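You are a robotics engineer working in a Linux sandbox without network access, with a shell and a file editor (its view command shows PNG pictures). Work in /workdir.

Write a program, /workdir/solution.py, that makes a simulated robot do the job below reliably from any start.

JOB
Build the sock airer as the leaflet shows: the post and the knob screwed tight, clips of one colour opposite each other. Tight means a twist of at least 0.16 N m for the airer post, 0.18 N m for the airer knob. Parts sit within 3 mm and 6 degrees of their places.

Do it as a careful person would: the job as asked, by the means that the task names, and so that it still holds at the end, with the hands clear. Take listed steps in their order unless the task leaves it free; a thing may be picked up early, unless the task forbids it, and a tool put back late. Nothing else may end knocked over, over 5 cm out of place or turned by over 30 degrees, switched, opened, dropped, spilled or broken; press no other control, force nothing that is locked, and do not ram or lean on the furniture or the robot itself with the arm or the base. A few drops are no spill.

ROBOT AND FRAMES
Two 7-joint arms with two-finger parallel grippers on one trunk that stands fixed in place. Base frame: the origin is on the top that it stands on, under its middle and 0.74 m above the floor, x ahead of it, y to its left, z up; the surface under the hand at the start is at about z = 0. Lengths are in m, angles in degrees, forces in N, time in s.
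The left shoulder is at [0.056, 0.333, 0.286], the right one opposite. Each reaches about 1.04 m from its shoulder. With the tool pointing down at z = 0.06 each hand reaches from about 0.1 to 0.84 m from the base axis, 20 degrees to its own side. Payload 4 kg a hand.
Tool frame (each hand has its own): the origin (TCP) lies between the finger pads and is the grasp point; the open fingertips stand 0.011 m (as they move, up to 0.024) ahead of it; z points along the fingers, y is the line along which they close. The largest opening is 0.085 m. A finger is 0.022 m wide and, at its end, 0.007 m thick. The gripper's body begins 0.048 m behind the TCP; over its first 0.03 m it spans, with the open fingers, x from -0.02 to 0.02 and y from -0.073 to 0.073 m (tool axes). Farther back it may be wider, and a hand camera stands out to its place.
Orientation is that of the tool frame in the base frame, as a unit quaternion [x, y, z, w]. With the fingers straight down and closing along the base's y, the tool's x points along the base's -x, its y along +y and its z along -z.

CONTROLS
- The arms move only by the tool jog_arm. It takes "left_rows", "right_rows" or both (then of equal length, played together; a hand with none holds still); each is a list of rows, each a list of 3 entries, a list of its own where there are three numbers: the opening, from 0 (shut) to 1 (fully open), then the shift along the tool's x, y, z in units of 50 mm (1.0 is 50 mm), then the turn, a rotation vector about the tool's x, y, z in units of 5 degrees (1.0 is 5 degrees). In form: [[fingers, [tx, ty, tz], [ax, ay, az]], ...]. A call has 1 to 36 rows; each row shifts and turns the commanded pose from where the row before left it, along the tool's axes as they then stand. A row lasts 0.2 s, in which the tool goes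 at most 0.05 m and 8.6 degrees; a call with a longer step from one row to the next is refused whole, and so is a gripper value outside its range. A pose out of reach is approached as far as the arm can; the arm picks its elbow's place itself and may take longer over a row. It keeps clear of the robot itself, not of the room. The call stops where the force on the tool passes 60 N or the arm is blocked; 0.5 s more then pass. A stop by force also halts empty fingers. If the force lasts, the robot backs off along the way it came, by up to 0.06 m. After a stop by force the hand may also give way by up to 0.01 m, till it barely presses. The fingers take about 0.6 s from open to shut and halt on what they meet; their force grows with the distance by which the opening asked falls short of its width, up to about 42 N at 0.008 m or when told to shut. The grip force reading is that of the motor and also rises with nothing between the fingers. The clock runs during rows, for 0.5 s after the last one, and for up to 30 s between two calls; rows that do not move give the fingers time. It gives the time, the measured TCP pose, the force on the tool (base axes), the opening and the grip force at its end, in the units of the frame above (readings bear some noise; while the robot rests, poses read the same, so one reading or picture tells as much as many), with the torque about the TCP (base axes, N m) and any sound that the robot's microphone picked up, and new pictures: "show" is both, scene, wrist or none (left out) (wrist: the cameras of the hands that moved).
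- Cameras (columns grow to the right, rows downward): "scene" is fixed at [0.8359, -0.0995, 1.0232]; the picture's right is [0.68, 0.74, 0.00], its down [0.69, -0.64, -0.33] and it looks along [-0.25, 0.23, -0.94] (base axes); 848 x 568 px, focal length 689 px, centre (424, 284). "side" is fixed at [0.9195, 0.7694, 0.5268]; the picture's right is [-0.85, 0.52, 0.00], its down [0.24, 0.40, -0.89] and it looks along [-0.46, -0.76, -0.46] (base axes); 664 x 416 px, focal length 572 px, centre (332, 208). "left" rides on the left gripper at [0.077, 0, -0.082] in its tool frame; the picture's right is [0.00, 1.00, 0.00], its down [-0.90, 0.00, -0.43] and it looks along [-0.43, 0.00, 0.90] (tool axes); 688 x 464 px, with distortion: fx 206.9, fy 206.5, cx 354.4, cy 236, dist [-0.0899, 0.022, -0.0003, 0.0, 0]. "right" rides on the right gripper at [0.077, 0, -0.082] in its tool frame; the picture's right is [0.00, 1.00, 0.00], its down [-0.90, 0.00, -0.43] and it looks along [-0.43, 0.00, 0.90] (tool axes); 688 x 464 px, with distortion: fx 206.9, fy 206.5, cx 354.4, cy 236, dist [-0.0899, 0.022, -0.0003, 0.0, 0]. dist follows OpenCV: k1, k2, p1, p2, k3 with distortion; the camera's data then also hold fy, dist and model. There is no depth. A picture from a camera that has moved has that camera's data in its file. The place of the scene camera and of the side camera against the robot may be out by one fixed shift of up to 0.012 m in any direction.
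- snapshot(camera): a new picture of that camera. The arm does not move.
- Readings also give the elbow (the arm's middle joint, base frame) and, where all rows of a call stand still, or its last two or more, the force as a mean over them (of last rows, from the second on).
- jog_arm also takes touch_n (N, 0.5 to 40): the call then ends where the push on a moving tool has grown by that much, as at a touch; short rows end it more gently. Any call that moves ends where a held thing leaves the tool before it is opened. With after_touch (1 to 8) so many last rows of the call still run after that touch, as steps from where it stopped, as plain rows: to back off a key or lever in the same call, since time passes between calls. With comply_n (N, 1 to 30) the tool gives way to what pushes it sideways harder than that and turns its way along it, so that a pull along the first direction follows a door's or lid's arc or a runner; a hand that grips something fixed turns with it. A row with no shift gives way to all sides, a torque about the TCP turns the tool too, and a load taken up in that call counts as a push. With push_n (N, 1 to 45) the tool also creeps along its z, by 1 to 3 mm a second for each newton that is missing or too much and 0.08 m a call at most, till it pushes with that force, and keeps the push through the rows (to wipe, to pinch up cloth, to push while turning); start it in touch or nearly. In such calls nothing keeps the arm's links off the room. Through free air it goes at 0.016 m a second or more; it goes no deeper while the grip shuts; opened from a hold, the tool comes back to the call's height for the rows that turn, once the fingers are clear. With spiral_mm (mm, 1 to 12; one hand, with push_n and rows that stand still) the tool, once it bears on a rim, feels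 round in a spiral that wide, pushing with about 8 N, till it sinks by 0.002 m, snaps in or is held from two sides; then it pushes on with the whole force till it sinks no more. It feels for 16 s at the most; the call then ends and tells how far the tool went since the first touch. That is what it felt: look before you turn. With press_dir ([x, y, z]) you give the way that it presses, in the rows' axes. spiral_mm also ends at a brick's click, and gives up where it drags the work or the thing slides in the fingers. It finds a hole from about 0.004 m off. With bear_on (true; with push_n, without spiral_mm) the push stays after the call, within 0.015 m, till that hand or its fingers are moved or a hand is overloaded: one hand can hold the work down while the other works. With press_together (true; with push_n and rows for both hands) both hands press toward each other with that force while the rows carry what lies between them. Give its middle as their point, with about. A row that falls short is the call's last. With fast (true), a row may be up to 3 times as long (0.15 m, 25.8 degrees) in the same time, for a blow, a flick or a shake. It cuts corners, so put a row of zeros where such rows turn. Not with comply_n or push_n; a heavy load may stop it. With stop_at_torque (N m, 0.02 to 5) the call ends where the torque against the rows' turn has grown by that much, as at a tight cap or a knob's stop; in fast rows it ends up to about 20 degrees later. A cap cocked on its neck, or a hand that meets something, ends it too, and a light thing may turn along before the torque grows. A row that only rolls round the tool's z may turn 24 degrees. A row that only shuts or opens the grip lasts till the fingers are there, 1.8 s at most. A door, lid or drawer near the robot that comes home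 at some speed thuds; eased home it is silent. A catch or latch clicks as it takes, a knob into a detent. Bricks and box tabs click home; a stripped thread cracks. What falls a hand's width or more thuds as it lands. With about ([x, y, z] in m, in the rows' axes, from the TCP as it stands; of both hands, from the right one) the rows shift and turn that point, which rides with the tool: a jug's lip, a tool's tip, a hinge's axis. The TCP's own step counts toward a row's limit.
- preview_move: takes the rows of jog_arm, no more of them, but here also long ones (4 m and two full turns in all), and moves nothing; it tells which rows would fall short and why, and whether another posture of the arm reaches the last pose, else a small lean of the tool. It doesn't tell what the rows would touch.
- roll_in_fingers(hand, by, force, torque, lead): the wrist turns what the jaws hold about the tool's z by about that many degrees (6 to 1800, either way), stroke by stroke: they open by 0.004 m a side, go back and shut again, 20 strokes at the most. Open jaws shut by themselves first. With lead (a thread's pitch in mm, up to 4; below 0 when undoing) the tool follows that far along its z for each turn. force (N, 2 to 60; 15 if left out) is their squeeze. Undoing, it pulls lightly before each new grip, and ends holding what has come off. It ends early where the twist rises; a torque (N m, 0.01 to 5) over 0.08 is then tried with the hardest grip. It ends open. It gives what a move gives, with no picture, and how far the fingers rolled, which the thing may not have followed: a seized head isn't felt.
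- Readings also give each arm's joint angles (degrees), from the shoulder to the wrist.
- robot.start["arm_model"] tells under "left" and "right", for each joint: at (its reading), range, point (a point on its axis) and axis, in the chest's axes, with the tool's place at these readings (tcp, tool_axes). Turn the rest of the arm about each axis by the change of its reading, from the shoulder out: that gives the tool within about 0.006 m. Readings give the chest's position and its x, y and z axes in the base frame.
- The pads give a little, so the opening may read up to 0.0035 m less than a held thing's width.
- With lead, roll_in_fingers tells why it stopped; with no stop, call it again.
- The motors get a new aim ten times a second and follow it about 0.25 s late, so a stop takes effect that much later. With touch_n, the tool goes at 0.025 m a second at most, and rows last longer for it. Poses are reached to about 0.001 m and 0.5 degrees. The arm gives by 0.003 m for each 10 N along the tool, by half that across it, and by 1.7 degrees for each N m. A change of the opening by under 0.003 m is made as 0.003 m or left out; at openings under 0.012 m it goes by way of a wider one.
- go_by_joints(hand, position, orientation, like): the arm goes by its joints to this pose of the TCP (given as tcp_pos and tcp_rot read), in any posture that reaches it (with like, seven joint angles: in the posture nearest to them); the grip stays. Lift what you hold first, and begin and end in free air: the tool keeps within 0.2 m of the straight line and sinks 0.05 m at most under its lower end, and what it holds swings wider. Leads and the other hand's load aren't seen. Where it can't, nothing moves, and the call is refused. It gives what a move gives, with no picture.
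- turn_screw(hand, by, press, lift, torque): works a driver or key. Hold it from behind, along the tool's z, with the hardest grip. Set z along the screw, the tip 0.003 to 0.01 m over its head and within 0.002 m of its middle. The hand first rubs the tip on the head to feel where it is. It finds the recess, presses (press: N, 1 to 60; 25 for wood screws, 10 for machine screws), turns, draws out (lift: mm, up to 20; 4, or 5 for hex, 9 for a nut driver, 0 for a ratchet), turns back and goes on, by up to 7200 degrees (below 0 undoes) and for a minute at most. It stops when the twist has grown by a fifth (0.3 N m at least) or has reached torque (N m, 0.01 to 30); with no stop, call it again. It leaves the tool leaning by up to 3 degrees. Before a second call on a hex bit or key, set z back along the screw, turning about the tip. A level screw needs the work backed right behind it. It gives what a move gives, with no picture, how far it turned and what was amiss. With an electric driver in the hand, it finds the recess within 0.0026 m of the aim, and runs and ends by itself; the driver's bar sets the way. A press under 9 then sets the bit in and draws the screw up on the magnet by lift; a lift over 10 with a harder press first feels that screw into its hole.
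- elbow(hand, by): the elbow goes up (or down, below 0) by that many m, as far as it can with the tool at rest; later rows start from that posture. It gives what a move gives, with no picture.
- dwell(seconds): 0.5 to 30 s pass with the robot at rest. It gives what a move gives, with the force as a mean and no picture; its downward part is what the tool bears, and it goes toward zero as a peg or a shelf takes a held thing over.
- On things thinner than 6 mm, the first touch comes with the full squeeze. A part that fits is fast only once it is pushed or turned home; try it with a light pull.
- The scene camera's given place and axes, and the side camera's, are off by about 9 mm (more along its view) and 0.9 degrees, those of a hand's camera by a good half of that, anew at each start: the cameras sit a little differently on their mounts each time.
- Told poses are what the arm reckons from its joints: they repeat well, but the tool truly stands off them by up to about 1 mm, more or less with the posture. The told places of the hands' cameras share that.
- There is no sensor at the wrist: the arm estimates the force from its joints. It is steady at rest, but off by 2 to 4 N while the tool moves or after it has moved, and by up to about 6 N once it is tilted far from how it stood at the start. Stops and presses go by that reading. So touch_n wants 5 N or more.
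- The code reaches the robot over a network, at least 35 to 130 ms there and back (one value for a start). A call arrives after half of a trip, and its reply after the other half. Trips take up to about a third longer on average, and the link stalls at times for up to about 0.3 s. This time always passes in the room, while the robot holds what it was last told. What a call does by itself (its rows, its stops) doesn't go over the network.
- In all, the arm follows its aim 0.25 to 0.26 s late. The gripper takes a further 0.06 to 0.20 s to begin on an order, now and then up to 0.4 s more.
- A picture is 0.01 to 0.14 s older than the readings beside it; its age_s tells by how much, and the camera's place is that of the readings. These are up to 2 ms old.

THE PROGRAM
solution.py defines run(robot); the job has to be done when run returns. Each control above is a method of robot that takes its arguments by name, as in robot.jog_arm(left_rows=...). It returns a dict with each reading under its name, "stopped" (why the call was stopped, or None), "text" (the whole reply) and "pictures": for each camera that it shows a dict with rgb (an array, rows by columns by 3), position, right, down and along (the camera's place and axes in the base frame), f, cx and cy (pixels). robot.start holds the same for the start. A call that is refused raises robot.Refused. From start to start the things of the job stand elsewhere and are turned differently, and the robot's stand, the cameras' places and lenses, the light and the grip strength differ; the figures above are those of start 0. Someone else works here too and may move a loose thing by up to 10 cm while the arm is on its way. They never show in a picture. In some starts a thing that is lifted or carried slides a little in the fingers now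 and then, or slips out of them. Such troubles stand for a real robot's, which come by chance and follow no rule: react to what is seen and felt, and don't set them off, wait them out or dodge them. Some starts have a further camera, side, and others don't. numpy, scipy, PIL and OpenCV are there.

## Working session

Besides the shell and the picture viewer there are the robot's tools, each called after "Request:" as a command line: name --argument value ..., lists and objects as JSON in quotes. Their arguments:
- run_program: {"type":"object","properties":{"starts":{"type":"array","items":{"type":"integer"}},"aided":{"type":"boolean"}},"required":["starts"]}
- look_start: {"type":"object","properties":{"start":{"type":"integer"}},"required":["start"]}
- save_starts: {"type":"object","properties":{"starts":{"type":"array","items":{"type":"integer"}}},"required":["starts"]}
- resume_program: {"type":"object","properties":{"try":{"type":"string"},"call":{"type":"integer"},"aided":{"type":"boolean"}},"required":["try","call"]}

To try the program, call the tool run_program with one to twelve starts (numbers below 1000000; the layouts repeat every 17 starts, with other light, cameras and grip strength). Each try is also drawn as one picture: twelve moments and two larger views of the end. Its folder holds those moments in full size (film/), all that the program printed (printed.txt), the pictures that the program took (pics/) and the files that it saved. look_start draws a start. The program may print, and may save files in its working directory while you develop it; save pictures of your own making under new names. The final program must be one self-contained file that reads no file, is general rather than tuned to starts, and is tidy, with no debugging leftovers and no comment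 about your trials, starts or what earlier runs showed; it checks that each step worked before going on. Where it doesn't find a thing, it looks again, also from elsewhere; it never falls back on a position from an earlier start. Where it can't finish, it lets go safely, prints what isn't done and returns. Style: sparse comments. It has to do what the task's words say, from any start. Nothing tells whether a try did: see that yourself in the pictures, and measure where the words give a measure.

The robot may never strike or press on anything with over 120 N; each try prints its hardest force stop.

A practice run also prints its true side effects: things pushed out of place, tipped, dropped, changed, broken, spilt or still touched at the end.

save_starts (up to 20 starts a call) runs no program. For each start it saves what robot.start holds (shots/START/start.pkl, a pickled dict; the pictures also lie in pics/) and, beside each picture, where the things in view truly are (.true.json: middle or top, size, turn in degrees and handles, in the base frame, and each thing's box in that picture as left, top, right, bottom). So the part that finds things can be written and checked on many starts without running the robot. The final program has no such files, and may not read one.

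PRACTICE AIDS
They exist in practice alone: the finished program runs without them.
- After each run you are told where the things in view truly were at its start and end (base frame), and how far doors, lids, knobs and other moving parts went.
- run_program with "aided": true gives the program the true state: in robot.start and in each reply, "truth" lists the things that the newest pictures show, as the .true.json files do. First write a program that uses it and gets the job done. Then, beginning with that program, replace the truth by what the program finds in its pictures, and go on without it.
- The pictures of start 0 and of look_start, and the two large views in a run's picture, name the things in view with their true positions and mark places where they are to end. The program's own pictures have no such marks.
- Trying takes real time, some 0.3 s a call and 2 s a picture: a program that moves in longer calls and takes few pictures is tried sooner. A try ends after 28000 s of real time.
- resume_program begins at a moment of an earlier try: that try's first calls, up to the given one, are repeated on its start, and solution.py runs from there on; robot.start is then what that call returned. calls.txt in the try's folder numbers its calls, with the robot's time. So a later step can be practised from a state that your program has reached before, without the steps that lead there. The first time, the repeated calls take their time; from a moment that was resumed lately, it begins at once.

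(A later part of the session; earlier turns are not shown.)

```bash
cd /workdir; cat src/a_core.py src/b_parts.py
```

```text
"""Builds the sock airer. Lengths are in mm, angles in degrees, poses are 4x4 matrices."""
import itertools
from contextlib import suppress
from functools import partial

import cv2
import numpy as np
from scipy.spatial.transform import Rotation

inv = np.linalg.inv
norm = np.linalg.norm


class Trouble(Exception):
    """A step did not work out."""


# ---------------------------------------------------------------- geometry

def frame(at, axes=np.eye(3)):
    pose = np.eye(4)
    pose[:3, :3], pose[:3, 3] = axes, at
    return pose


def shift(x=0.0, y=0.0, z=0.0):
    return frame((x, y, z))


def twist(six):
    return frame(six[:3], Rotation.from_rotvec(np.radians(six[3:])).as_matrix())


def untwist(pose):
    return np.r_[pose[:3, 3], np.degrees(Rotation.from_matrix(pose[:3, :3]).as_rotvec())]


def yaw(angle):
    return twist([0, 0, 0, 0, 0, angle])


def pitch(angle):
    return twist([0, 0, 0, 0, angle, 0])


def place(xy, z, heading=0.0):
    return frame((xy[0], xy[1], z)) @ yaw(heading)


def carry(pose, points):
    return np.asarray(points) @ pose[:3, :3].T + pose[:3, 3]


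def bearing(vector):
    return np.degrees(np.arctan2(vector[1], vector[0]))


def wrap(angle, period=360):
    return (angle + period / 2) % period - period / 2


def tilt(pose):
    return np.degrees(np.arccos(np.clip(pose[2, 2], -1, 1)))


def pointing(at, heading, lean=0.0):
    """Tool pose with the fingers down; the camera trails the heading and a lean raises it."""
    return frame(at) @ yaw(heading) @ pitch(180 + lean)


# ---------------------------------------------------------------- shapes

class Shape:
    """The edges and the bulk of a thing, in its own frame."""

    def __init__(self):
        self.fixed, self.lathes, self.boxes = [np.zeros((0, 6))], [], []

    def line(self, start, end, step=2.0):
        start, run = np.array(start, float), np.subtract(end, start)
        count = max(2, int(norm(run) / step))
        along = np.linspace(1.5, norm(run) - 1.5, count)[:, None] / norm(run)
        self.fixed.append(np.c_[start + along * run, np.tile(run / norm(run), (count, 1))])
        return self

    def loop(self, corners):
        for start, end in zip(corners, corners[1:] + corners[:1]):
            self.line(start, end)
        return self

    def square(self, x, y, z, half):
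        return self.loop([(x + a * half, y + b * half, z) for a, b in ((1, 1), (-1, 1), (-1, -1), (1, -1))])

    @staticmethod
    def circle(radius, z, x=0.0):
        turn = np.linspace(0, 2 * np.pi, int(np.clip(4 * radius, 20, 140)), endpoint=False)
        c, s = np.cos(turn), np.sin(turn)
        return np.c_[x + radius * c, radius * s, z + 0 * c, -s, c, 0 * c]

    def ring(self, radius, z, x=0.0):
        self.fixed.append(self.circle(radius, z, x))
        return self

    def join(self, other, pose):
        """Takes over the fixed edges of another shape."""
        for rows in other.fixed:
            self.fixed.append(np.c_[carry(pose, rows[:, :3]), rows[:, 3:] @ pose[:3, :3].T])
        return self

    def lathe(self, *profile, x=0.0):
        """A round body, given as (radius, z) from the bottom up; its outline counts as edges."""
        self.lathes.append((np.array(profile, float), x))
        return self

    def box(self, low, high):
        self.boxes.append((np.array(low, float), np.array(high, float)))
        return self

    def crown(self, radius):
        """Points round the top of the round body."""
        return self.circle(radius, self.lathes[0][0][-1, 1])[:, :3]

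    def outline(self, eye):
        for profile, x in self.lathes:
            off = eye[:2] - (x, 0)
            closed = np.r_[[(0, profile[0, 1])], profile, [(0, profile[-1, 1])]]
            steps = np.diff(closed, axis=0)
            for (radius, z), before, after in zip(profile, steps, steps[1:]):
                rim = self.circle(radius, z, x)
                outward = np.c_[rim[:, 4], -rim[:, 3]] @ off - radius
                facing = [dz * outward - dr * (eye[2] - z) > 0 for dr, dz in (before, after)]
                yield rim[facing[0] != facing[1]]
                if after[1] > 3.5:
                    slope = after[0] / after[1]
                    rise = np.arange(1.5, after[1] - 1, 2.0)
                    r = radius + slope * rise
                    cosine = (r + slope * (eye[2] - z - rise)) / max(norm(off), 1e-6)
                    r, rise, cosine = (v[np.abs(cosine) < 0.98] for v in (r, rise, cosine))
                    for side in (-1, 1):
                        turn = np.arctan2(off[1], off[0]) + side * np.arccos(cosine)
                        c, s = np.cos(turn), np.sin(turn)
                        yield np.c_[x + r * c, r * s, z + rise, slope * c, slope * s, 1 + 0 * c]

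    def edges(self, eye):
        """Points and directions of the edges, as far as the eye's place decides on them."""
        rows = np.concatenate(self.fixed + list(self.outline(eye)))
        return rows[:, :3], rows[:, 3:]

    def contains(self, points, skin=0.25):
        inside = np.zeros(points.shape[:-1], bool)
        for low, high in self.boxes:
            inside |= ((points > low + skin) & (points < high - skin)).all(-1)
        for profile, x in self.lathes:
            limit = np.minimum(*(np.interp(points[..., 2] + dz, profile[:, 1], profile[:, 0], 0, 0)
                                 for dz in (-skin, skin)))
            inside |= np.hypot(points[..., 0] - x, points[..., 1]) < limit - skin
        return inside


def finger_reach(gap):
    """How far the fingertips stand ahead of the TCP."""
    return np.sqrt(57.15 ** 2 - (gap / 2 - 5.6) ** 2) - 32.8


def gripper_shape(gap):
    shape, tip, half = Shape(), finger_reach(gap), gap / 2
    for low, high in ((half - 0.5, half + 9), (-half - 9, -half + 0.5)):
        shape.box((-12, low, -60), (12, high, tip + 0.5))
    for low, high in ((half + 6, half + 17), (-half - 17, -half - 6)):
        shape.box((-10, low, -60), (10, high, tip - 15))
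    for low, high in ((half + 1, half + 40), (-half - 40, -half - 1)):
        shape.box((-20, low, -60), (20, high, tip - 42))
    return shape.box((-22, -75, -130), (22, 75, -47))


# ---------------------------------------------------------------- seeing

TABLE_COLOUR = np.array([100, 120, 108], np.float32)
COLOURS = {  # hue, saturation and value, once the table is balanced to TABLE_COLOUR
    'teal': ((168, 0.33, 25), (196, 1, 999)),
    'yellow': ((46, 0.42, 80), (68, 1, 999)),
    'wood': ((28, 0.30, 70), (46, 0.70, 999)),
    'white': ((0, 0, 158), (360, 0.2, 999)),
    'grey': ((172, 0.06, 35), (250, 0.45, 150)),
}
TINTS = {'orange': (1, 0, -1), 'blue': (-1, 0, 1)}  # what is left of the caps' colours even in glare
AREA = np.array([(300, -640), (720, 640)])
CELL = 1.5


def camera_pose(picture):
    axes = np.array([picture['right'], picture['down'], picture['along']]).T
    return frame(1000 * np.array(picture['position']), Rotation.from_matrix(axes).as_matrix())


class View:
    """One picture of a hand camera."""

    def __init__(self, picture, hand):
        self.told, self.joints, self.tool_at = camera_pose(picture), hand.joints, hand.pose_at
        self.allow_for(hand.errors)
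        self.depth_doubt = 0 if hand.errors.any() else 15
        self.tool = self.pose @ inv(hand.bracket @ twist(hand.errors[:6]))
        self.screens = [(gripper_shape(hand.gap), self.tool)]
        self.focal = np.array([picture['f'], picture.get('fy', picture['f'])])
        self.centre = np.array([picture['cx'], picture['cy']])
        self.lens = np.array(picture.get('dist', np.zeros(5)), float)
        self.rgb = picture['rgb'].astype(np.float32)
        top = cv2.blur(self.plan(0), (3, 3))[30:220:2, ::2]
        lit = top[top.min(2) > 35]
        if len(lit) > 200:
            green = np.log(lit) @ (-1, 2, -1)
            self.rgb *= TABLE_COLOUR / np.median(lit[np.abs(green - np.sort(green)[int(0.85 * len(lit))]) < 0.07], axis=0)
        glare = np.clip((picture['rgb'].astype(np.float32) - 240) / 12, 0, 1)
        self.rgb += glare * (self.rgb.max(2, keepdims=True) - self.rgb)
        smooth = cv2.GaussianBlur(self.rgb, (0, 0), 0.6)
        self.dv, self.du = np.gradient(smooth, axis=(0, 1))
        uu, vv, uv = ((a * b).mean(2) for a, b in ((self.du, self.du), (self.dv, self.dv), (self.du, self.dv)))
        size = np.sqrt(uu + vv) + 1e-3
        self.grain = cv2.GaussianBlur(np.dstack([uu - vv, 2 * uv]) / (size * (size + 7))[..., None], (0, 0), 0.7)

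    def allow_for(self, errors):
        """errors: how the camera is off on its mount (six numbers), then how the joints' readings are (seven)."""
        self.pose = self.tool_at(self.joints + errors[6:]) @ inv(self.tool_at(self.joints)) @ self.told @ twist(errors[:6])

    def pixels(self, points):
        seen = (np.asarray(points) - self.pose[:3, 3]) @ self.pose[:3, :3]
        flat = np.clip(seen[..., :2] / np.maximum(seen[..., 2:], 1.0), -9, 9)
        x, y = flat[..., 0], flat[..., 1]
        k1, k2, p1, p2, k3 = self.lens
        r = x * x + y * y
        gain = 1 + r * (k1 + r * (k2 + r * k3))
        bent = [x * gain + 2 * p1 * x * y + p2 * (r + 2 * x * x), y * gain + p1 * (r + 2 * y * y) + 2 * p2 * x * y]
        return np.stack(bent, -1) * self.focal + self.centre

    def sample(self, image, pixels):
        pixels = np.clip(pixels, -9, 9999).astype(np.float32)
        return cv2.remap(image, pixels[..., 0], pixels[..., 1], cv2.INTER_CUBIC)

    def plan(self, z):
        """The work area at height z, as seen from above."""
        x, y = np.meshgrid(*(np.arange(low, high, CELL) for low, high in AREA.T), indexing='ij')
        return self.sample(self.rgb, self.pixels(np.dstack([x, y, z + 0 * x])))

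    @staticmethod
    def coloured(rgb, colour):
        if colour in TINTS:
            return rgb @ TINTS[colour] > 26
        return cv2.inRange(cv2.cvtColor(np.maximum(rgb, 0), cv2.COLOR_RGB2HSV), *COLOURS[colour])

    def share(self, colour, points):
        """How many of these points show this colour, from 0 to 1."""
        return np.mean(self.coloured(self.sample(self.rgb, self.pixels(points)[None]), colour) > 0)

    def blobs(self, colour, z, least, most):
        """Outlines of the patches of this colour and size (mm2) at height z, largest first."""
        mask = self.coloured(cv2.GaussianBlur(self.plan(z), (0, 0), 0.8), colour)
        mask = cv2.morphologyEx(mask, cv2.MORPH_OPEN, np.ones((2, 2), np.uint8))
        found = cv2.findContours(mask, cv2.RETR_EXTERNAL, cv2.CHAIN_APPROX_NONE)[0]
        found = [c for c in found if least < cv2.contourArea(c) * CELL ** 2 < most]
        found = [AREA[0] + CELL * c[:, 0, ::-1] for c in sorted(found, key=cv2.contourArea, reverse=True)]
        return [outline for outline in found if self.overlooks(outline.mean(0), z)]

    def overlooks(self, xy, z):
        return norm(xy - self.pose[:2, 3]) < 1.1 * (self.pose[2, 3] - z)

    def visible(self, points, things):
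        eye = self.pose[:3, 3]
        ray = eye - points
        length = norm(ray, axis=1)[:, None]
        way = np.minimum(np.r_[0.7, 1.4, 2.2, 3:20:1.3, 20:300:3.0] / length, 1)
        path = points[:, None] + way[..., None] * ray[:, None]
        pixels = self.pixels(points)
        clear = ((pixels > 6) & (pixels < np.array(self.rgb.shape[1::-1]) - 7)).all(1)
        for shape, pose in self.screens + things:
            clear &= ~shape.contains(carry(inv(pose), path)).any(1)
        return clear

    def edges(self, shape, pose, among):
        """The visible edge points of a shape and their normals in the picture."""
        points, along = shape.edges(carry(inv(pose), self.pose[:3, 3]))
        points, along = carry(pose, points), along @ pose[:3, :3].T
        keep = self.visible(points, [(shape, pose), *among])
        points, along = points[keep], along[keep]
        normal = (self.pixels(points + 0.1 * along) - self.pixels(points))[:, ::-1] * (1, -1)
        return points, normal / (norm(normal, axis=1)[:, None] + 1e-9)

    def trace(self, points, normal, reach):
        """Where the picture's edges lie near these points, their weight, and their bright side."""
        offsets = np.arange(-reach - 1.5, reach + 1.6, 0.25)
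        base = self.pixels(points)
        slope = 0
        for aside in (-0.8, 0, 0.8):
            line = (base + aside * normal[:, ::-1] * (1, -1))[:, None] + offsets[:, None] * normal[:, None]
            slope += (self.sample(self.du, line) * normal[:, :1, None]
                      + self.sample(self.dv, line) * normal[:, 1:, None]) / 3
        size = np.sqrt((slope ** 2).mean(2))
        peaks = (size >= np.roll(size, 1, 1)) & (size >= np.roll(size, -1, 1)) & (np.abs(offsets) <= reach)
        merit = size * peaks * np.exp(-(offsets / reach) ** 2)
        best, rows = merit.argmax(1), np.arange(len(points))
        height = size[rows, best] * (merit.max(1) > 0)
        crest = np.maximum(size - 0.7 * height[:, None], 0) * (np.abs(offsets - offsets[best, None]) < 1.3) + 1e-9
        found = base + ((crest @ offsets) / crest.sum(1))[:, None] * normal
        return found, np.where(height > 2, height / (height + 6), 0), np.sign(slope[rows, best].sum(1))


def oblong(outline):
    """Middle, heading of the long side, length and width of the box round an outline."""
    middle, sides, angle = cv2.minAreaRect(outline.astype(np.float32))
    return np.array(middle), angle + 90 * (sides[0] < sides[1]), max(sides), min(sides)


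def search(shape, pose, views, span, about, among=()):
    """The pose within +-span, along and round the axes of about, whose edges the views show best."""
    seen = []
    for view in views:
        points, normal = view.edges(shape, pose, among)
        every = 1 + len(points) // 130
        points, (u, v) = points[::every], normal[::every].T
        if len(points):
            seen.append((view, carry(inv(about), points), np.c_[u * u - v * v, 2 * u * v]))
    if not seen or not np.any(span):
        return pose
    sweep = np.zeros(6)
    for (view, local, _), axis in itertools.product(seen, np.flatnonzero(span)):
        moved = view.pixels(carry(about @ twist(np.eye(6)[axis]), local)) - view.pixels(carry(about, local))
        sweep[axis] = max(sweep[axis], np.median(norm(moved, axis=1)) * span[axis])
    stride = 1.4
    while np.prod(2 * np.ceil(sweep / stride) + 1) > 20000:
        stride *= 1.1
    counts = np.ceil(sweep / stride).astype(int)
    grid = np.array(list(itertools.product(*(np.linspace(-s, s, 2 * n + 1) for s, n in zip(span, counts)))))
    turns = Rotation.from_rotvec(np.radians(grid[:, 3:])).as_matrix()
    score = -0.02 * ((grid / np.maximum(span, 1e-9)) ** 2).sum(1)
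    for view, local, weights in seen:
        for start in range(0, len(grid), 2000):
            part = slice(start, start + 2000)
            moved = local @ turns[part].transpose(0, 2, 1) + grid[part, None, :3]
            grain = view.sample(view.grain, view.pixels(carry(about, moved)))
            score[part] += (grain * weights).sum((1, 2)) / sum(len(s[1]) for s in seen)
    return about @ twist(grid[score.argmax()]) @ inv(about) @ pose


def fit(shape, pose, views, sigma, span=np.zeros(6), about=None, among=(), errors=None):
    """Fits a shape's edges to the views; gives its pose and the share of the edges that are there.

    sigma is how far the pose may be off along and round the axes of about (the shape's own if left out).
    The errors of the camera and the arm, if given, are fitted as well, in place.
    """
    about = pose if about is None else about
    sigma, origin = np.array(sigma, float), inv(about) @ pose
    free = np.flatnonzero(sigma)
    six = untwist(inv(about) @ search(shape, pose, views, np.array(span, float), about, among) @ inv(origin))
    state = np.r_[six[free], 0, [] if errors is None else errors]
    spread = np.r_[sigma[free], 0.3, [] if errors is None else [6] * 3 + [0.6] * 3 + [0.15] * 7]

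    def unpack(state):
        six[free] = state[:len(free)]
        if errors is not None:
            errors[:] = state[-len(errors):]
            for view in views:
                view.allow_for(errors)
        return about @ twist(six) @ origin

    def misses(state):
        pose = unpack(state)
        return np.concatenate([((view.pixels(carry(pose, local)) - found) * normal).sum(1) - state[len(free)] * side
                               for view, local, normal, found, side in traced])

    for reach in (3.5, 2.5, 1.5, 1.25):
        pose, traced, weights = unpack(state), [], []
        for view in views:
            points, normal = view.edges(shape, pose, among)
            if len(points):
                found, weight, side = view.trace(points, normal, reach)
                traced.append((view, carry(inv(pose), points), normal, found, side))
                weights.append(weight)
        if sum(map(len, weights)) < 12:
            return pose, 0.0
        weights, miss = np.concatenate(weights), misses(state)
        slopes = np.array([(misses(state + 0.01 * unit) - miss) / 0.01 for unit in np.eye(len(state))])
        step = np.zeros(len(state))
        for _ in range(8):
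            trust = 500 * len(traced) / len(miss) * weights ** 2 / (1 + (4 * (miss + step @ slopes) / reach) ** 2) ** 1.5
            step = -np.linalg.solve((slopes * trust) @ slopes.T + np.diag(spread ** -2),
                                    slopes @ (trust * miss) + state / spread ** 2)
        state = state + step
    return unpack(state), float(np.mean((weights > 0) & (np.abs(misses(state)) < 0.7)))


# ---------------------------------------------------------------- the parts, z up from their bottom

FLOOR, RACK = 4, 74
BOSS, STUD_TOP, COLLAR, HUB_TOP, ARM_TOP, DISC_TOP, POST_TOP, KNOB_TOP = 28, 42, 118, 138, 148, 158, 172, 197
SOCKET, EYE = 18, 85

FOOT_PROFILE = [(62, 0), (64, 2), (64, 11.5), (61, 14.5), (14, 16.5), (14, BOSS)]
POST_PROFILE = [(10.5, 0), (11, 0.5), (11, 68.2), (14.8, 68.2), (14.8, 88.5), (13.5, 90), (6, 90), (6, 126.7),
                (4.7, 128), (3.7, 128), (3.7, 144)]
CAP_PROFILE = [(12.9, 66), (13, 75.5), (11, 78)]

FOOT = Shape().lathe(*FOOT_PROFILE, (4.7, BOSS), (4.7, STUD_TOP)).ring(14, BOSS)
POST = Shape().lathe(*POST_PROFILE).ring(11, 18)
HUB = Shape().box((-28, -28, 0), (28, 28, 20)).square(0, 0, 20, 28).square(0, 0, 20, 6.3)
ARM = Shape().box((-6, -6.5, 18), (74, 6.5, 28)).box((-5, -5, 0), (5, 5, 18)).lathe((14, 18), (14, 28), x=EYE)
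ARM.ring(9.5, 28, EYE).line((-6, -6.5, 28), (-6, 6.5, 28))
DISC = Shape().lathe((26.8, 0), (26.8, 8.8), (26, 10)).ring(6.25, 10)
KNOB = Shape().lathe((14.5, 0), (15.1, 2.5), (14.9, 19), (13.1, 21)).ring(13.1, 21)
CAP = Shape().lathe(*CAP_PROFILE)
CLIP = Shape().lathe(*CAP_PROFILE).ring(11.3, 78.5).box((-2.5, -5, 0), (2.5, 5, 50))
for side in (-1, 1):
    HUB.square(SOCKET * side, 0, 20, 5.3).square(0, SOCKET * side, 20, 5.3)
    ARM.line((-6, 6.5 * side, 28), (72, 6.5 * side, 28))
    CLIP.line((2.5 * side, -5, 0), (2.5 * side, 5, 0), 1.0)
    CLIP.line((2.5 * side, -5, 0), (6.2 * side, -5, 45), 4.0).line((2.5 * side, 5, 0), (6.2 * side, 5, 45), 4.0)
ARM_SEATS = [yaw(90 * number) @ shift(SOCKET, 0, ARM_TOP - 28) for number in range(4)]


def cross_of(arm_seats):
    """The lock disc and the arms under it, as one shape that stands on the table."""
    shape = Shape().lathe((26.8, ARM_TOP), (26.8, DISC_TOP - 1.2), (26, DISC_TOP))
    for seat in arm_seats:
        shape.join(ARM, seat)
    return shape
```

```bash
cd /workdir; cat src/c_hand.py
```

```text
# ---------------------------------------------------------------- moving

CLEAR = 235  # TCP height at which empty fingers pass over everything
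FULL_GAP, PALM = 85, 48
WRIST, REACH = 310, 708  # from the TCP back to the wrist; from the shoulder to the wrist
HOME = np.array([0, 15, 0, 85, 0, 80, 0])  # joint angles with room to all sides
BULK = [(77, 0, -82), (0, 50, -60), (0, -50, -60), (50, 25, -160), (50, -25, -160)]  # the hand ends 25 beyond these


def heading_of(tool):
    return bearing(tool[:2, 1]) - 90


def raised(pose, height):
    return shift(z=max(0, height - pose[2, 3])) @ pose


def ahead(tool, distance, aside=0):
    """The tool pose moved level, along and across its heading."""
    return frame(carry(yaw(heading_of(tool)), (distance, aside, 0))) @ tool


def viewpoint(point, distance, heading, lead=0.12):
    """The tool pose whose camera is this far above a point; lead is the slope of the line of sight."""
    return pointing(point, heading) @ shift(-77 + lead * distance, 0, 82 - distance)


class Hand:
    def __init__(self, robot, side):
        self.robot, self.side = robot, side
        self.errors, self.skew, self.opening = np.zeros(13), np.eye(4), 1.0
        self.load, self.held, self.width, self.source = None, np.eye(4), 0.0, None
        self.read(robot.start)
        self.bracket = inv(self.pose) @ camera_pose(robot.start['pictures'][side])
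        self.model, self.chest = robot.start['arm_model'][side], 1000 * np.array(robot.start['chest position'])
        self.shoulder = self.chest + 1000 * np.array(self.model['point'][1])
        self.roll_sign = -np.sign(np.dot(self.model['axis'][6], self.model['tool_axes'][2]))

    def read(self, reply):
        def get(name):
            return np.array(reply[f'{self.side}_{name}'], float)

        self.aim = self.pose = frame(1000 * get('tcp_pos'), Rotation.from_quat(get('tcp_rot')).as_matrix()) @ self.skew
        self.gap, self.joints = 1000 * get('width'), get('joint angles')
        self.elbow = 1000 * get('elbow')[2]
        self.force, self.torque, self.stopped = get('force'), get('torque'), reply['stopped']

    def call(self, control, **arguments):
        try:
            self.read(getattr(self.robot, control)(**arguments))
        except self.robot.Refused as refusal:
            raise Trouble(f'{control} was refused: {refusal}') from refusal

    def rest(self):
        self.call('dwell', seconds=0.6)

    def play(self, poses, **options):
        """Goes through the poses, one a row. True if nothing stopped the hand."""
        for start in range(0, len(poses), 36):
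            rows, aim = [], self.aim
            for pose in poses[start:start + 36]:
                step = untwist(self.skew @ inv(aim) @ pose @ inv(self.skew))
                rows.append([self.opening, (step[:3] / 50).tolist(), (step[3:] / 5).tolist()])
                aim = pose
            self.call('jog_arm', **{f'{self.side}_rows': rows}, **options)
            if self.load and self.gap < self.width - 5:
                raise Trouble(f'the part has left the {self.side} hand')
            if self.stopped:
                return False
            if self.is_at(aim, 3):
                self.aim = aim
        return True

    def outward(self, point):
        return bearing(np.subtract(point[:2], self.shoulder[:2]))

    def wrist_roll(self, tool):
        """About where the last joint stands at this pose."""
        return wrap(180 + self.roll_sign * (heading_of(tool) - self.outward(tool[:3, 3])))

    def overreach(self, tool):
        wrist = carry(tool, (0, 0, -WRIST)) - self.shoulder
        return max(0, norm(wrist[:2]) - np.sqrt(max(0, REACH ** 2 - wrist[2] ** 2)))

    def within_reach(self, tool):
        return frame(carry(yaw(self.outward(tool[:3, 3])), (-self.overreach(tool), 0, 0))) @ tool

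    def path(self, goal, stride):
        start = self.aim
        turn = wrap(heading_of(goal) - heading_of(start))
        both = self.joints[4] + self.joints[6]
        roll = both + wrap(self.wrist_roll(start) - both) - np.clip(self.joints[4], -35, 35)
        roll += self.roll_sign * (turn - wrap(self.outward(goal[:3, 3]) - self.outward(start[:3, 3])))
        if abs(roll) > 185 and abs(turn) > 12:
            turn -= 360 * self.roll_sign * np.sign(roll)
        rest = untwist(inv(yaw(turn) @ start) @ goal)[3:]
        run = goal[:3, 3] - start[:3, 3]
        count = int(max(1, np.ceil(norm(run) / stride), np.ceil((abs(turn) + norm(rest)) / 8.3)))
        return [frame(start[:3, 3] + part * run, (yaw(part * turn) @ start @ twist([0, 0, 0, *part * rest]))[:3, :3])
                for part in np.arange(1, count + 1) / count]

    def is_at(self, goal, slack):
        off = untwist(inv(goal) @ self.pose)
        return norm(off[:3]) < slack and norm(off[3:]) < 0.6 * slack

    def glide(self, goal, stride, slack):
        if not self.play([self.within_reach(pose) for pose in self.path(goal, stride) + [goal]]):
            raise Trouble(f'the {self.side} hand was stopped: {self.stopped}')
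        return self.is_at(self.within_reach(goal), slack)

    def move(self, goal, stride=38):
        """A straight move through free air."""
        for _ in range(3):
            if self.glide(goal, stride, 2.8):
                return
            self.aim = self.pose
        raise Trouble(f'the {self.side} hand does not get where it should')

    def rise(self, height, stride=38):
        if self.pose[2, 3] < height - 2:
            self.move(raised(self.aim, height), stride)

    def travel(self, goal, height=CLEAR):
        """Up to a safe height, across, and down to the goal."""
        self.rise(height)
        above = raised(goal, max(height, self.aim[2, 3]))
        twisted = (self.joints[5] < 0 or abs(self.joints[4]) > 100) and norm(above[:2, 3] - self.aim[:2, 3]) > 120
        if (twisted and not self.load) or not self.glide(above, 38, 12) or (self.joints[5] < 0 and tilt(above) > 170):
            self.go_home()
            self.move(raised(goal, max(height, CLEAR) + 40))
        if self.elbow < 470:
            self.call('elbow', hand=self.side, by=0.1)
        if not self.is_at(goal, 2.5):
            self.move(goal)

    def pose_at(self, joints):
        pose = frame(self.chest)
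        for point, axis, turn in zip(self.model['point'], self.model['axis'], joints - self.model['at']):
            pivot = frame(1000 * np.array(point))
            pose = pose @ pivot @ twist([0, 0, 0, *turn * np.array(axis)]) @ inv(pivot)
        return pose @ frame(1000 * np.array(self.model['tcp']), np.transpose(self.model['tool_axes']))

    def go_home(self):
        """Straightens a twisted arm, in short hops by its joints."""
        self.glide(raised(self.pose, CLEAR + 40), 38, 12)
        start, hops = self.joints, int(np.abs(HOME - self.joints).max() // 45) + 1
        for like in np.linspace(start, HOME, hops + 1)[1:]:
            goal = raised(self.pose_at(like), CLEAR + 70)
            with suppress(Trouble):
                self.call('go_by_joints', hand=self.side, position=(goal[:3, 3] / 1000).tolist(),
                          orientation=Rotation.from_matrix(goal[:3, :3]).as_quat().tolist(), like=like.tolist())

    def feel(self, goal, stride, push=6):
        """Moves gently toward the goal. True if it got there without touching anything."""
        return self.play(self.path(goal, stride), touch_n=push)

    def set_gap(self, gap):
        self.opening = float(np.clip(gap / FULL_GAP, 0, 1))
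        self.play([self.aim] * 2)

    def withdraw(self):
        self.aim = self.pose
        self.move(shift(z=25) @ self.aim, 10)

    def let_go(self, slack):
        self.load = None
        self.set_gap(self.gap + slack)
        self.withdraw()

    def get_clear(self):
        """Rises after a mishap, with the part if the fingers still have it."""
        self.rest()
        if self.gap < self.width - 5:
            self.load = None
        if not self.load and self.opening == 0:
            self.set_gap(self.gap + 12)
        if self.pose[2, 3] < CLEAR - 5:
            self.glide(shift(z=25) @ self.pose, 10, 3)
            if not self.glide(raised(self.pose, CLEAR), 38, 12):
                self.go_home()

    def put_back(self):
        if self.load:
            self.travel(shift(z=70) @ self.source, CLEAR + 70)
            self.feel(self.source, 2)
            self.let_go(10)

    def snap(self):
        """Takes a picture; from then on the tool's pose is reckoned from the camera's."""
        self.rest()
        view = View(self.robot.snapshot(camera=self.side)['pictures'][self.side], self)
        self.skew = self.skew @ inv(self.pose) @ view.tool
        self.aim = self.pose = view.tool
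        return view

    def easy_heading(self, point, headings=range(0, 360, 15)):
        """Of these headings, the nearest one that leaves the wrist room to turn."""
        def effort(heading):
            roll = self.wrist_roll(pointing((*point[:2], 0), heading))
            return abs(roll - self.wrist_roll(self.pose)) + 9 * max(0, abs(roll) - 105)

        return min(headings, key=effort)

    def look(self, point, distance, heading=None, lead=0.12):
        self.travel(viewpoint(point, distance, self.easy_heading(point) if heading is None else heading, lead))
        return self.snap()

    def park(self):
        spot = (450, np.sign(self.shoulder[1]) * 490, 280)
        if norm(self.pose[:3, 3] - spot) > 10:
            self.travel(pointing(spot, self.easy_heading(spot)), 280)
```

```bash
cd /workdir; cat src/d_find.py; sed -n 1,230p src/e_job.py
```

```text
# ---------------------------------------------------------------- finding

SLIDING = (6, 6, 0.5, 0, 0, 0)
TURNING = (6, 6, 0.5, 0, 0, 6)


def best(found, least):
    """The poses among (pose, support) that are supported well enough, the best first."""
    return [pose for pose, support in sorted(found, key=lambda item: -item[1]) if support > least]


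def lying(pose):
    return tilt(pose) > 45


def trays(view):
    return [cv2.boxPoints(cv2.minAreaRect(blob.astype(np.float32))) for blob in view.blobs('grey', 15, 25000, 90000)]


def floor_at(view, xy):
    return FLOOR * any(cv2.pointPolygonTest(tray, tuple(map(float, xy[:2])), False) > 0 for tray in trays(view))


def spot_upright(view, shape, colour, level, areas, z=None, among=(), turn=0):
    """Upright parts at height z or on the floor, whose colour shows best so far above their bottom."""
    found = []
    for blob in view.blobs(colour, level + (FLOOR if z is None else z), *areas)[:6]:
        middle = oblong(blob)[0]
        guess = place(middle, floor_at(view, middle) if z is None else z)
        found.append(fit(shape, guess, [view], (9, 9, 1 + view.depth_doubt, 0, 0, turn),
                         (14, 14, view.depth_doubt, 0, 0, turn), among=among))
    return best(found, 0.5)


def spot_foot(view):
    return spot_upright(view, FOOT, 'white', 12, (6000, 17000), 0)


def spot_hub(view):
    return spot_upright(view, HUB, 'teal', 20, (1300, 7000), turn=45)


def spot_disc(view):
    return spot_upright(view, DISC, 'yellow', 10, (1200, 3800))


def refit_post(view, pose, span=5):
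    if not lying(pose):
        return fit(POST, pose, [view], (9, 9, 2, 0, 0, 0), (2 * span, 2 * span, 0, 0, 0, 0))
    about = place(carry(pose, (0, 0, 60)), pose[2, 3], bearing(pose[:2, 2]))
    return fit(POST, pose, [view], (9, 9, 0.5, 0, 1, 9), (1.5 * span, span, 0, 0, 0, 1.5 * span), about)


def spot_post(view):
    guesses = []
    for blob in view.blobs('wood', 19, 500, 3500)[:3]:
        middle, heading = oblong(blob)[:2]
        guesses += [place(middle, floor_at(view, middle) + 13.3, heading + flip) @ pitch(87) @ shift(z=-43)
                    for flip in (0, 180)]
    guesses += [place(oblong(blob)[0], FLOOR) for blob in view.blobs('wood', FLOOR + 43, 80, 2500)[:3]]
    return best([refit_post(view, guess, 7) for guess in guesses], 0.5)


def spot_knob(view, among):
    """From above the knob is round if it stands; if it lies, it is oblong with the shiny loop beside it."""
    found = []
    beside = np.dstack(np.meshgrid(np.arange(15, 27), np.arange(-7, 8), [0]))
    for blob in view.blobs('teal', 22, 450, 1200):
        middle, heading, length, width = oblong(blob)
        if width < 19 or length > 48 or not view.visible(np.array([(*middle, 22)]), among)[0]:
            continue
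        floor = floor_at(view, middle)
        if width > 27:
            found.append(place(middle, floor))
        else:
            sides = [place(middle, floor + 15, heading + turn) for turn in (90, -90)]
            side = max(sides, key=lambda side: view.sample(view.rgb, view.pixels(carry(side, beside))).mean(2).std())
            found.append(side @ pitch(90) @ shift(z=-10.5))
    return found


def refit_knob(view, pose):
    if not lying(pose):
        return fit(KNOB, pose, [view], SLIDING, (3, 3, 0, 0, 0, 0))
    return fit(KNOB, pose, [view], TURNING, (2, 2, 0, 0, 0, 6), frame(carry(pose, (0, 0, 10))))


def loop_heading(view, axis):
    """The heading of the bare wire loop on the knob, seen from straight above."""
    turn, radius = np.meshgrid(np.radians(np.arange(0, 360, 6)), np.arange(3, 9.5))
    points = np.dstack([axis[0] + radius * np.cos(turn), axis[1] + radius * np.sin(turn), KNOB_TOP - 3 + 0 * turn])
    saturation = cv2.cvtColor(np.maximum(view.sample(view.rgb, view.pixels(points)), 0), cv2.COLOR_RGB2HSV)[..., 1]
    return np.angle(-(saturation * np.exp(2j * turn)).sum(), deg=True) / 2


def spot_arms(view, among):
    found = []
    for blob in view.blobs('white', RACK + 10, 700, 3200)[:8]:
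        middle, heading, length, _ = oblong(blob)
        if 85 < length < 130:
            guesses = [place(middle, RACK - 18, heading + flip) @ shift(-46.5) for flip in (0, 180)]
            found.append(max((fit(ARM, guess, [view], TURNING, (9, 6, 0, 0, 0, 9), guess @ shift(46.5), among)
                              for guess in guesses), key=lambda item: item[1]))
    return best(found, 0.66)


def spot_clips(view, colour):
    """In the grey rack, the caps stand out as discs of their tint."""
    radius = CELL * np.hypot(*np.mgrid[-14:15, -14:15])
    disc, ring = radius < 11, np.abs(radius - 17.5) < 2.5
    contrast = cv2.filter2D(view.plan(RACK + 9) @ TINTS[colour], -1, disc / disc.sum() - ring / ring.sum())
    found = [(place(AREA[0] + CELL * peak, RACK - 66), contrast[tuple(peak)])
             for peak in np.argwhere(contrast == cv2.dilate(contrast, np.ones((21, 21))))]
    return [pose for pose in best(found, 44) if view.overlooks(pose[:2, 3], RACK)
            and view.share(colour, carry(pose, CAP.crown(6))) > 0.7 and view.share('grey', carry(pose, CAP.crown(19))) > 0.3]


def obstacles(view, own):
    """Points on the trays' rims and on the outlines of the parts other than the one at own."""
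    points = [np.zeros((1, 2))]
    for corners in trays(view):
        corners += 3 * (corners.mean(0) - corners) / norm(corners[0] - corners.mean(0))
        points += [np.linspace(a, b, 100) for a, b in zip(corners, np.roll(corners, 1, 0))]
    for colour in ('teal', 'yellow', 'wood'):
        points += [blob for blob in view.blobs(colour, 18, 200, 7000)
                   if cv2.pointPolygonTest(blob.astype(np.float32), tuple(map(float, own[:2])), True) < -3]
    return np.concatenate(points)


def room(tool, gap, points):
    """How far the fingers stay from the nearest of these points."""
    tips = place(carry(tool, (0, 0, finger_reach(gap) - 6)), 0, heading_of(tool))
    x, y = np.abs(carry(inv(tips), np.c_[points, 0 * points[:, 0]])[:, :2]).T
    return np.maximum(x - 13, np.abs(y - gap / 2 - 2) - 6).min()


# ---------------------------------------------------------------- the job

POST_TRAY, MIDDLE, ARM_TRAY = (510, -280), (490, 0), (510, 300)
CLIP_COLOURS = ('blue', 'orange', 'blue', 'orange')
ATTEMPTS = 6
SLANT = 15  # a lying part is taken at this lean, so that the hand stays above level when the part stands
FIRM = 0.26  # N m, with a margin over what counts as tight


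def pinch(point, heading, width, lean=0.0):
    """The tool pose whose fingertips, shut to this width, end at the point."""
    return pointing(point, heading, lean) @ shift(z=-finger_reach(width))


class Job:
    def __init__(self, robot):
        self.left, self.right = Hand(robot, 'left'), Hand(robot, 'right')
        self.axis, self.heading = np.array(MIDDLE, float), 0.0
        self.built = [(FOOT, np.eye(4))]
        self.mark, self.top = (FOOT, 0), RACK + 15
        self.cross, self.arm_seats = None, ARM_SEATS

    # ------------------------------------------------------------ looking

    def base(self):
        return place(self.axis, 0, self.heading)

    def standing(self, *left_out, base=None):
        """What is built so far, where it now stands."""
        base = self.base() if base is None else base
        return [(shape, base @ seat) for shape, seat in self.built if shape not in left_out]

    def crowding(self, tool):
        """How much too near the airer the hand would be, going down at this pose."""
        radius = SOCKET + EYE + 14 if any(shape is ARM for shape, _ in self.built) else 40
        return max(0, radius + 45 - norm(carry(tool, BULK)[:, :2] - self.axis, axis=1).min())

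    def make_way(self, hand):
        (self.left if hand is self.right else self.right).park()

    def find(self, hand, name, spot, near, z=0):
        """Looks for a thing from one place after another; gives the view and the poses found."""
        self.make_way(hand)
        for aside in ((0, 0), (-50, 90), (-50, -90), (60, 0)):
            view = hand.look((*np.add(near[:2], aside), z), 317 - z)
            poses = spot(view)
            if poses:
                return view, poses
        raise Trouble(f'{name} is nowhere to be seen')

    def close_look(self, hand, point, distance, headings=range(0, 360, 15)):
        crowding = {heading: self.crowding(viewpoint(point, distance, heading)) for heading in headings}
        free = [heading for heading in headings if crowding[heading] == min(crowding.values())]
        return hand.look(point, distance, hand.easy_heading(point, free))

    def locate(self, views, stages=4):
        """Finds the airer again by the part that shows its place best, searching ever more widely."""
        shape, z = self.mark
        left_out, turns = (ARM, DISC) if shape is self.cross else (shape,), shape in (HUB, self.cross)
        found, least = None, 0.5
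        for far, span, turn in ((0, 0, 0), (0, 8, 10), (0, 8, 45), (120, 5, 10))[:stages]:
            guess = self.base() @ shift(z=z)
            guess = search(shape, guess, views, np.array([far, far, 0, 0, 0, 0]), guess)
            pose, support = fit(shape, guess, views, (span + 4, span + 4, 0.7, 0, 0, turns * (turn + 6)),
                                (span, span, 0, 0, 0, turns * turn), among=self.standing(*left_out, base=guess @ shift(z=-z)))
            if support > least:
                found, least = pose, support + 0.04
            if least > 0.8:
                break
        if found is None:
            raise Trouble('the airer is not where it was')
        self.axis, self.heading = found[:2, 3], bearing(found[:2, 0])

    def look_at_airer(self, hand, heading=None):
        self.make_way(hand)
        view = hand.look((*self.axis, 0), 325, heading, lead=0)
        self.locate([view])
        return view

    def refit(self, view, shape, seat):
        """How far above its seat a part is seen, how it leans, and the share of its edges that are there."""
        wanted = self.base() @ seat
        pose, support = fit(shape, wanted, [view], (1, 1, 3, 1.5, 1.5, 5), (2, 2, 0, 0, 0, 8), among=self.standing(shape))
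        return pose[2, 3] - wanted[2, 3], tilt(pose), support

    def sits(self, hand, shape, seat, colour):
        """Looks from two places whether a part is on its seat. The small ones are told by their colour."""
        self.make_way(hand)
        for aside in (0, 70):
            middle = carry(self.base(), seat[:3, 3] * (0.5, 0.5, 0)) + carry(yaw(heading_of(hand.pose)), (0, aside, 0))
            view = hand.look(middle, 345, lead=0)
            view.screens.append((shape, self.base() @ seat))
            self.locate([view])
            view.screens.pop()
            rise, lean, support = self.refit(view, shape, seat)
            if colour:
                support = view.share(colour, carry(self.base() @ seat, shape.crown(8.5)))
            note('sits', rise, lean, support)
            if support > 0.58 and abs(rise) < 8 and lean < 6:
                return True
        return False

    def calibrate(self, hand, hub, lowest):
        """Finds the errors of the hand's camera and arm from several views of the hub."""
        hand.errors[:] = 0
        views, seen, among = [], [], self.standing(HUB, FOOT)
        facing = hand.outward(hub[:3, 3]) + 180
        quarter = hand.easy_heading(hub[:3, 3], (facing - 90, facing + 90)) - facing
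        for turn, higher, aside in ((1, 110, 0), (1, 0, 0), (0, 30, 100), (0, 30, -100), (-1, 0, 0), (-1, 110, 0)):
            hand.travel(ahead(pointing((*hub[:2, 3], lowest + higher), facing + turn * quarter), 0, aside), lowest)
            views.append(hand.snap())
            pose, support = fit(HUB, hub, views[-1:], (15, 15, 12, 0, 0, 5), (20, 20, 18, 0, 0, 0), among=among)
            if support < 0.5:
                raise Trouble('the hub is not where it was')
            seen.append(pose[:3, 3] - hub[:3, 3])
        system = np.concatenate([np.c_[np.eye(3)[:, :2], -view.told[:3, :3]] for view in views])
        solution = np.linalg.lstsq(system, np.concatenate(seen), rcond=None)[0]
        hand.errors[:3] = solution[2:]
        if fit(HUB, shift(*solution[:2]) @ hub, views, (5, 5, 0.3, 0, 0, 5), among=among, errors=hand.errors)[1] < 0.72:
            raise Trouble('the views of the hub do not agree')

    def prepare_right(self):
        self.axis = self.find(self.right, 'the foot', spot_foot, self.axis)[1][0][:2, 3]
        view, (hub, *_) = self.find(self.right, 'the hub', spot_hub, POST_TRAY)
        posts = spot_post(view)
        self.calibrate(self.right, place(hub[:2, 3], floor_at(view, hub[:2, 3]), bearing(hub[:2, 0])),
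                       100 if posts and lying(posts[0]) else 185)

    def prepare_left(self):
        self.look_at_airer(self.right)
        self.make_way(self.left)
        self.calibrate(self.left, self.base() @ shift(z=COLLAR), 200)

    # ------------------------------------------------------------ taking

    def grasp(self, hand, tool, width, slack, height=CLEAR, part=None):
        """Closes the fingers at this pose. False if something was in their way."""
        hand.set_gap(width + slack)
        hand.travel(shift(z=28) @ tool, height)
        if part and fit(*part, [hand.snap()], (1, 1, 1, 0, 0, 0), (1.5, 1.5, 0, 0, 0, 0))[1] < 0.33:
            raise Trouble('a part is not where it was')
        if not hand.feel(tool, 3, 7) and hand.pose[2, 3] > tool[2, 3] + 2:
            hand.rise(height)
            return False
        hand.set_gap(0)
        if not width - 4.5 < hand.gap < width + 2:
            raise Trouble('the fingers did not close on the part')
        return True

    def take(self, hand, shape, pose, grips, height, points=None):
        """Takes a part by the first of the grips (tool, width, slack) that has room."""
        if points is not None:
            grips = sorted(grips, key=lambda grip: self.crowding(grip[0]) - min(1.5, room(grip[0], grip[1] + grip[2], points)))
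        for tool, width, slack in grips[:3]:
            brushes = max(map(self.crowding, hand.path(tool, 38))) > self.crowding(tool) + 5
            if self.grasp(hand, tool, width, slack, CLEAR if brushes else height, (shape, pose)):
                hand.load, hand.held, hand.width, hand.source = shape, inv(hand.pose) @ pose, hand.gap, hand.pose
                return hand.move(shift(z=25) @ hand.aim, 8)
        raise Trouble('the fingers find no room beside the part')

    def take_round(self, hand, shape, pose, depth, width, points):
        headings = hand.outward(pose[:3, 3]) + np.arange(60, 301, 30)
        headings = sorted(headings, key=lambda heading: abs(wrap(heading - heading_of(hand.pose))))
        grips = [(pinch(carry(pose, (0, 0, depth)), heading, width), width, 10) for heading in headings]
        self.take(hand, shape, pose, grips, 80, points)

    def take_post(self, hand):
        self.look_at_airer(hand)
        view, (pose, *_) = self.find(hand, 'the post', spot_post, POST_TRAY)
        if not lying(pose):
            heading = hand.easy_heading(pose[:3, 3])
            pose = self.confirmed(refit_post(hand.look(carry(pose, (0, 0, 90)), 200, heading, lead=0.3), pose))
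            return self.take(hand, POST, pose, [(pointing(carry(pose, (0, 0, 99)), heading), 30, 16)], 190)
        points, floor = obstacles(view, carry(pose, (0, 0, 43))), floor_at(view, carry(pose, (0, 0, 60)))
        pose = self.confirmed(refit_post(self.close_look(hand, carry(pose, (0, 0, 65)), 170), pose))
        grips = [(ahead(pinch((*carry(pose, (0, 0, along))[:2], floor + 5), bearing(-pose[:2, 2]), width, -SLANT), 3),
                  width, 7) for along, width in ((79, 30), (46, 22), (38, 22), (30, 22))]
        self.take(hand, POST, pose, grips, 110, points)
        hand.rise(200)

    def take_hub(self, hand):
        view, (pose, *_) = self.find(hand, 'the hub', spot_hub, POST_TRAY)
        points = obstacles(view, pose[:3, 3])
        headings = [hand.easy_heading(pose[:3, 3], bearing(pose[:2, 0]) + np.array([k, k + 180])) for k in (0, 90)]
        view = hand.look(carry(pose, (0, 0, 20)), 150, headings[0])
        pose = self.confirmed(fit(HUB, pose, [view], TURNING, (5, 5, 0, 0, 0, 5)))
        headings = [heading + wrap(bearing(pose[:2, 0]) - heading, 90) for heading in headings]
        self.take(hand, HUB, pose, [(pinch(carry(pose, (0, 0, 3)), heading, 56), 56, 9) for heading in headings], 80, points)

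    def take_arm(self, hand):
        poses = self.find(hand, 'an arm', lambda view: spot_arms(view, self.standing()), ARM_TRAY, RACK)[1]
        pose = min(poses, key=lambda pose: pose[0, 3])
        view = hand.look(carry(pose, (60, 0, 28)), 150, bearing(-pose[:2, 0]))
        pose = self.confirmed(fit(ARM, pose, [view], TURNING, (4, 4, 0, 0, 0, 0)))
        self.take(hand, ARM, pose, [(pinch(carry(pose, (5, 0, 19)), bearing(-pose[:2, 0]), 13), 13, 12)], 130)

    def take_disc(self, hand):
        view, (pose, *_) = self.find(hand, 'the lock disc', spot_disc, POST_TRAY)
        points = obstacles(view, pose[:3, 3])
        view = self.close_look(hand, carry(pose, (0, 0, 10)), 150)
        pose = self.confirmed(fit(DISC, pose, [view], SLIDING, (5, 5, 0, 0, 0, 0)))
        self.take_round(hand, DISC, pose, 1.3, 54, points)

    def take_knob(self, hand):
        view, (pose, *_) = self.find(hand, 'the knob', lambda view: spot_knob(view, self.standing()), POST_TRAY)
        middle = carry(pose, (0, 0, 10))
        points, floor = obstacles(view, middle), floor_at(view, middle)
        view = self.close_look(hand, middle, 145)
        poses = spot_knob(view, self.standing())
        pose = self.confirmed(refit_knob(view, poses[0]) if poses else (None, 0), 0.42)
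        if not lying(pose):
            return self.take_round(hand, KNOB, pose, 3, 30, points)
        tool = pinch((*carry(pose, (0, 0, 12))[:2], floor + 6.5), bearing(-pose[:2, 2]), 30, -SLANT)
        self.take(hand, KNOB, pose, [(ahead(tool, 1), 30, 12)], 100)

    def take_clip(self, hand, colour, lean):
        pose = self.find(hand, f'the {colour} clip', lambda view: spot_clips(view, colour), ARM_TRAY, RACK)[1][0]
        heading = hand.easy_heading(pose[:3, 3], (-90, 90))
        pose = self.confirmed(fit(CAP, pose, [hand.look(carry(pose, (0, 0, 78)), 140, heading)], SLIDING, (7, 7, 0, 0, 0, 0)))
        pose = place(pose[:2, 3], pose[2, 3], heading)
        tips = carry(pose, (0, 0, 67 + 11 * np.sin(np.radians(lean))))
        self.take(hand, CLIP, pose, [(ahead(pinch(tips, heading, 26, lean), -lean / 5), 26, 10)], 130)
        hand.move(shift(z=55) @ hand.aim, 12)

    @staticmethod
    def confirmed(found, least=0.5):
        if found[1] < least:
            raise Trouble('a part is not where it was')
```

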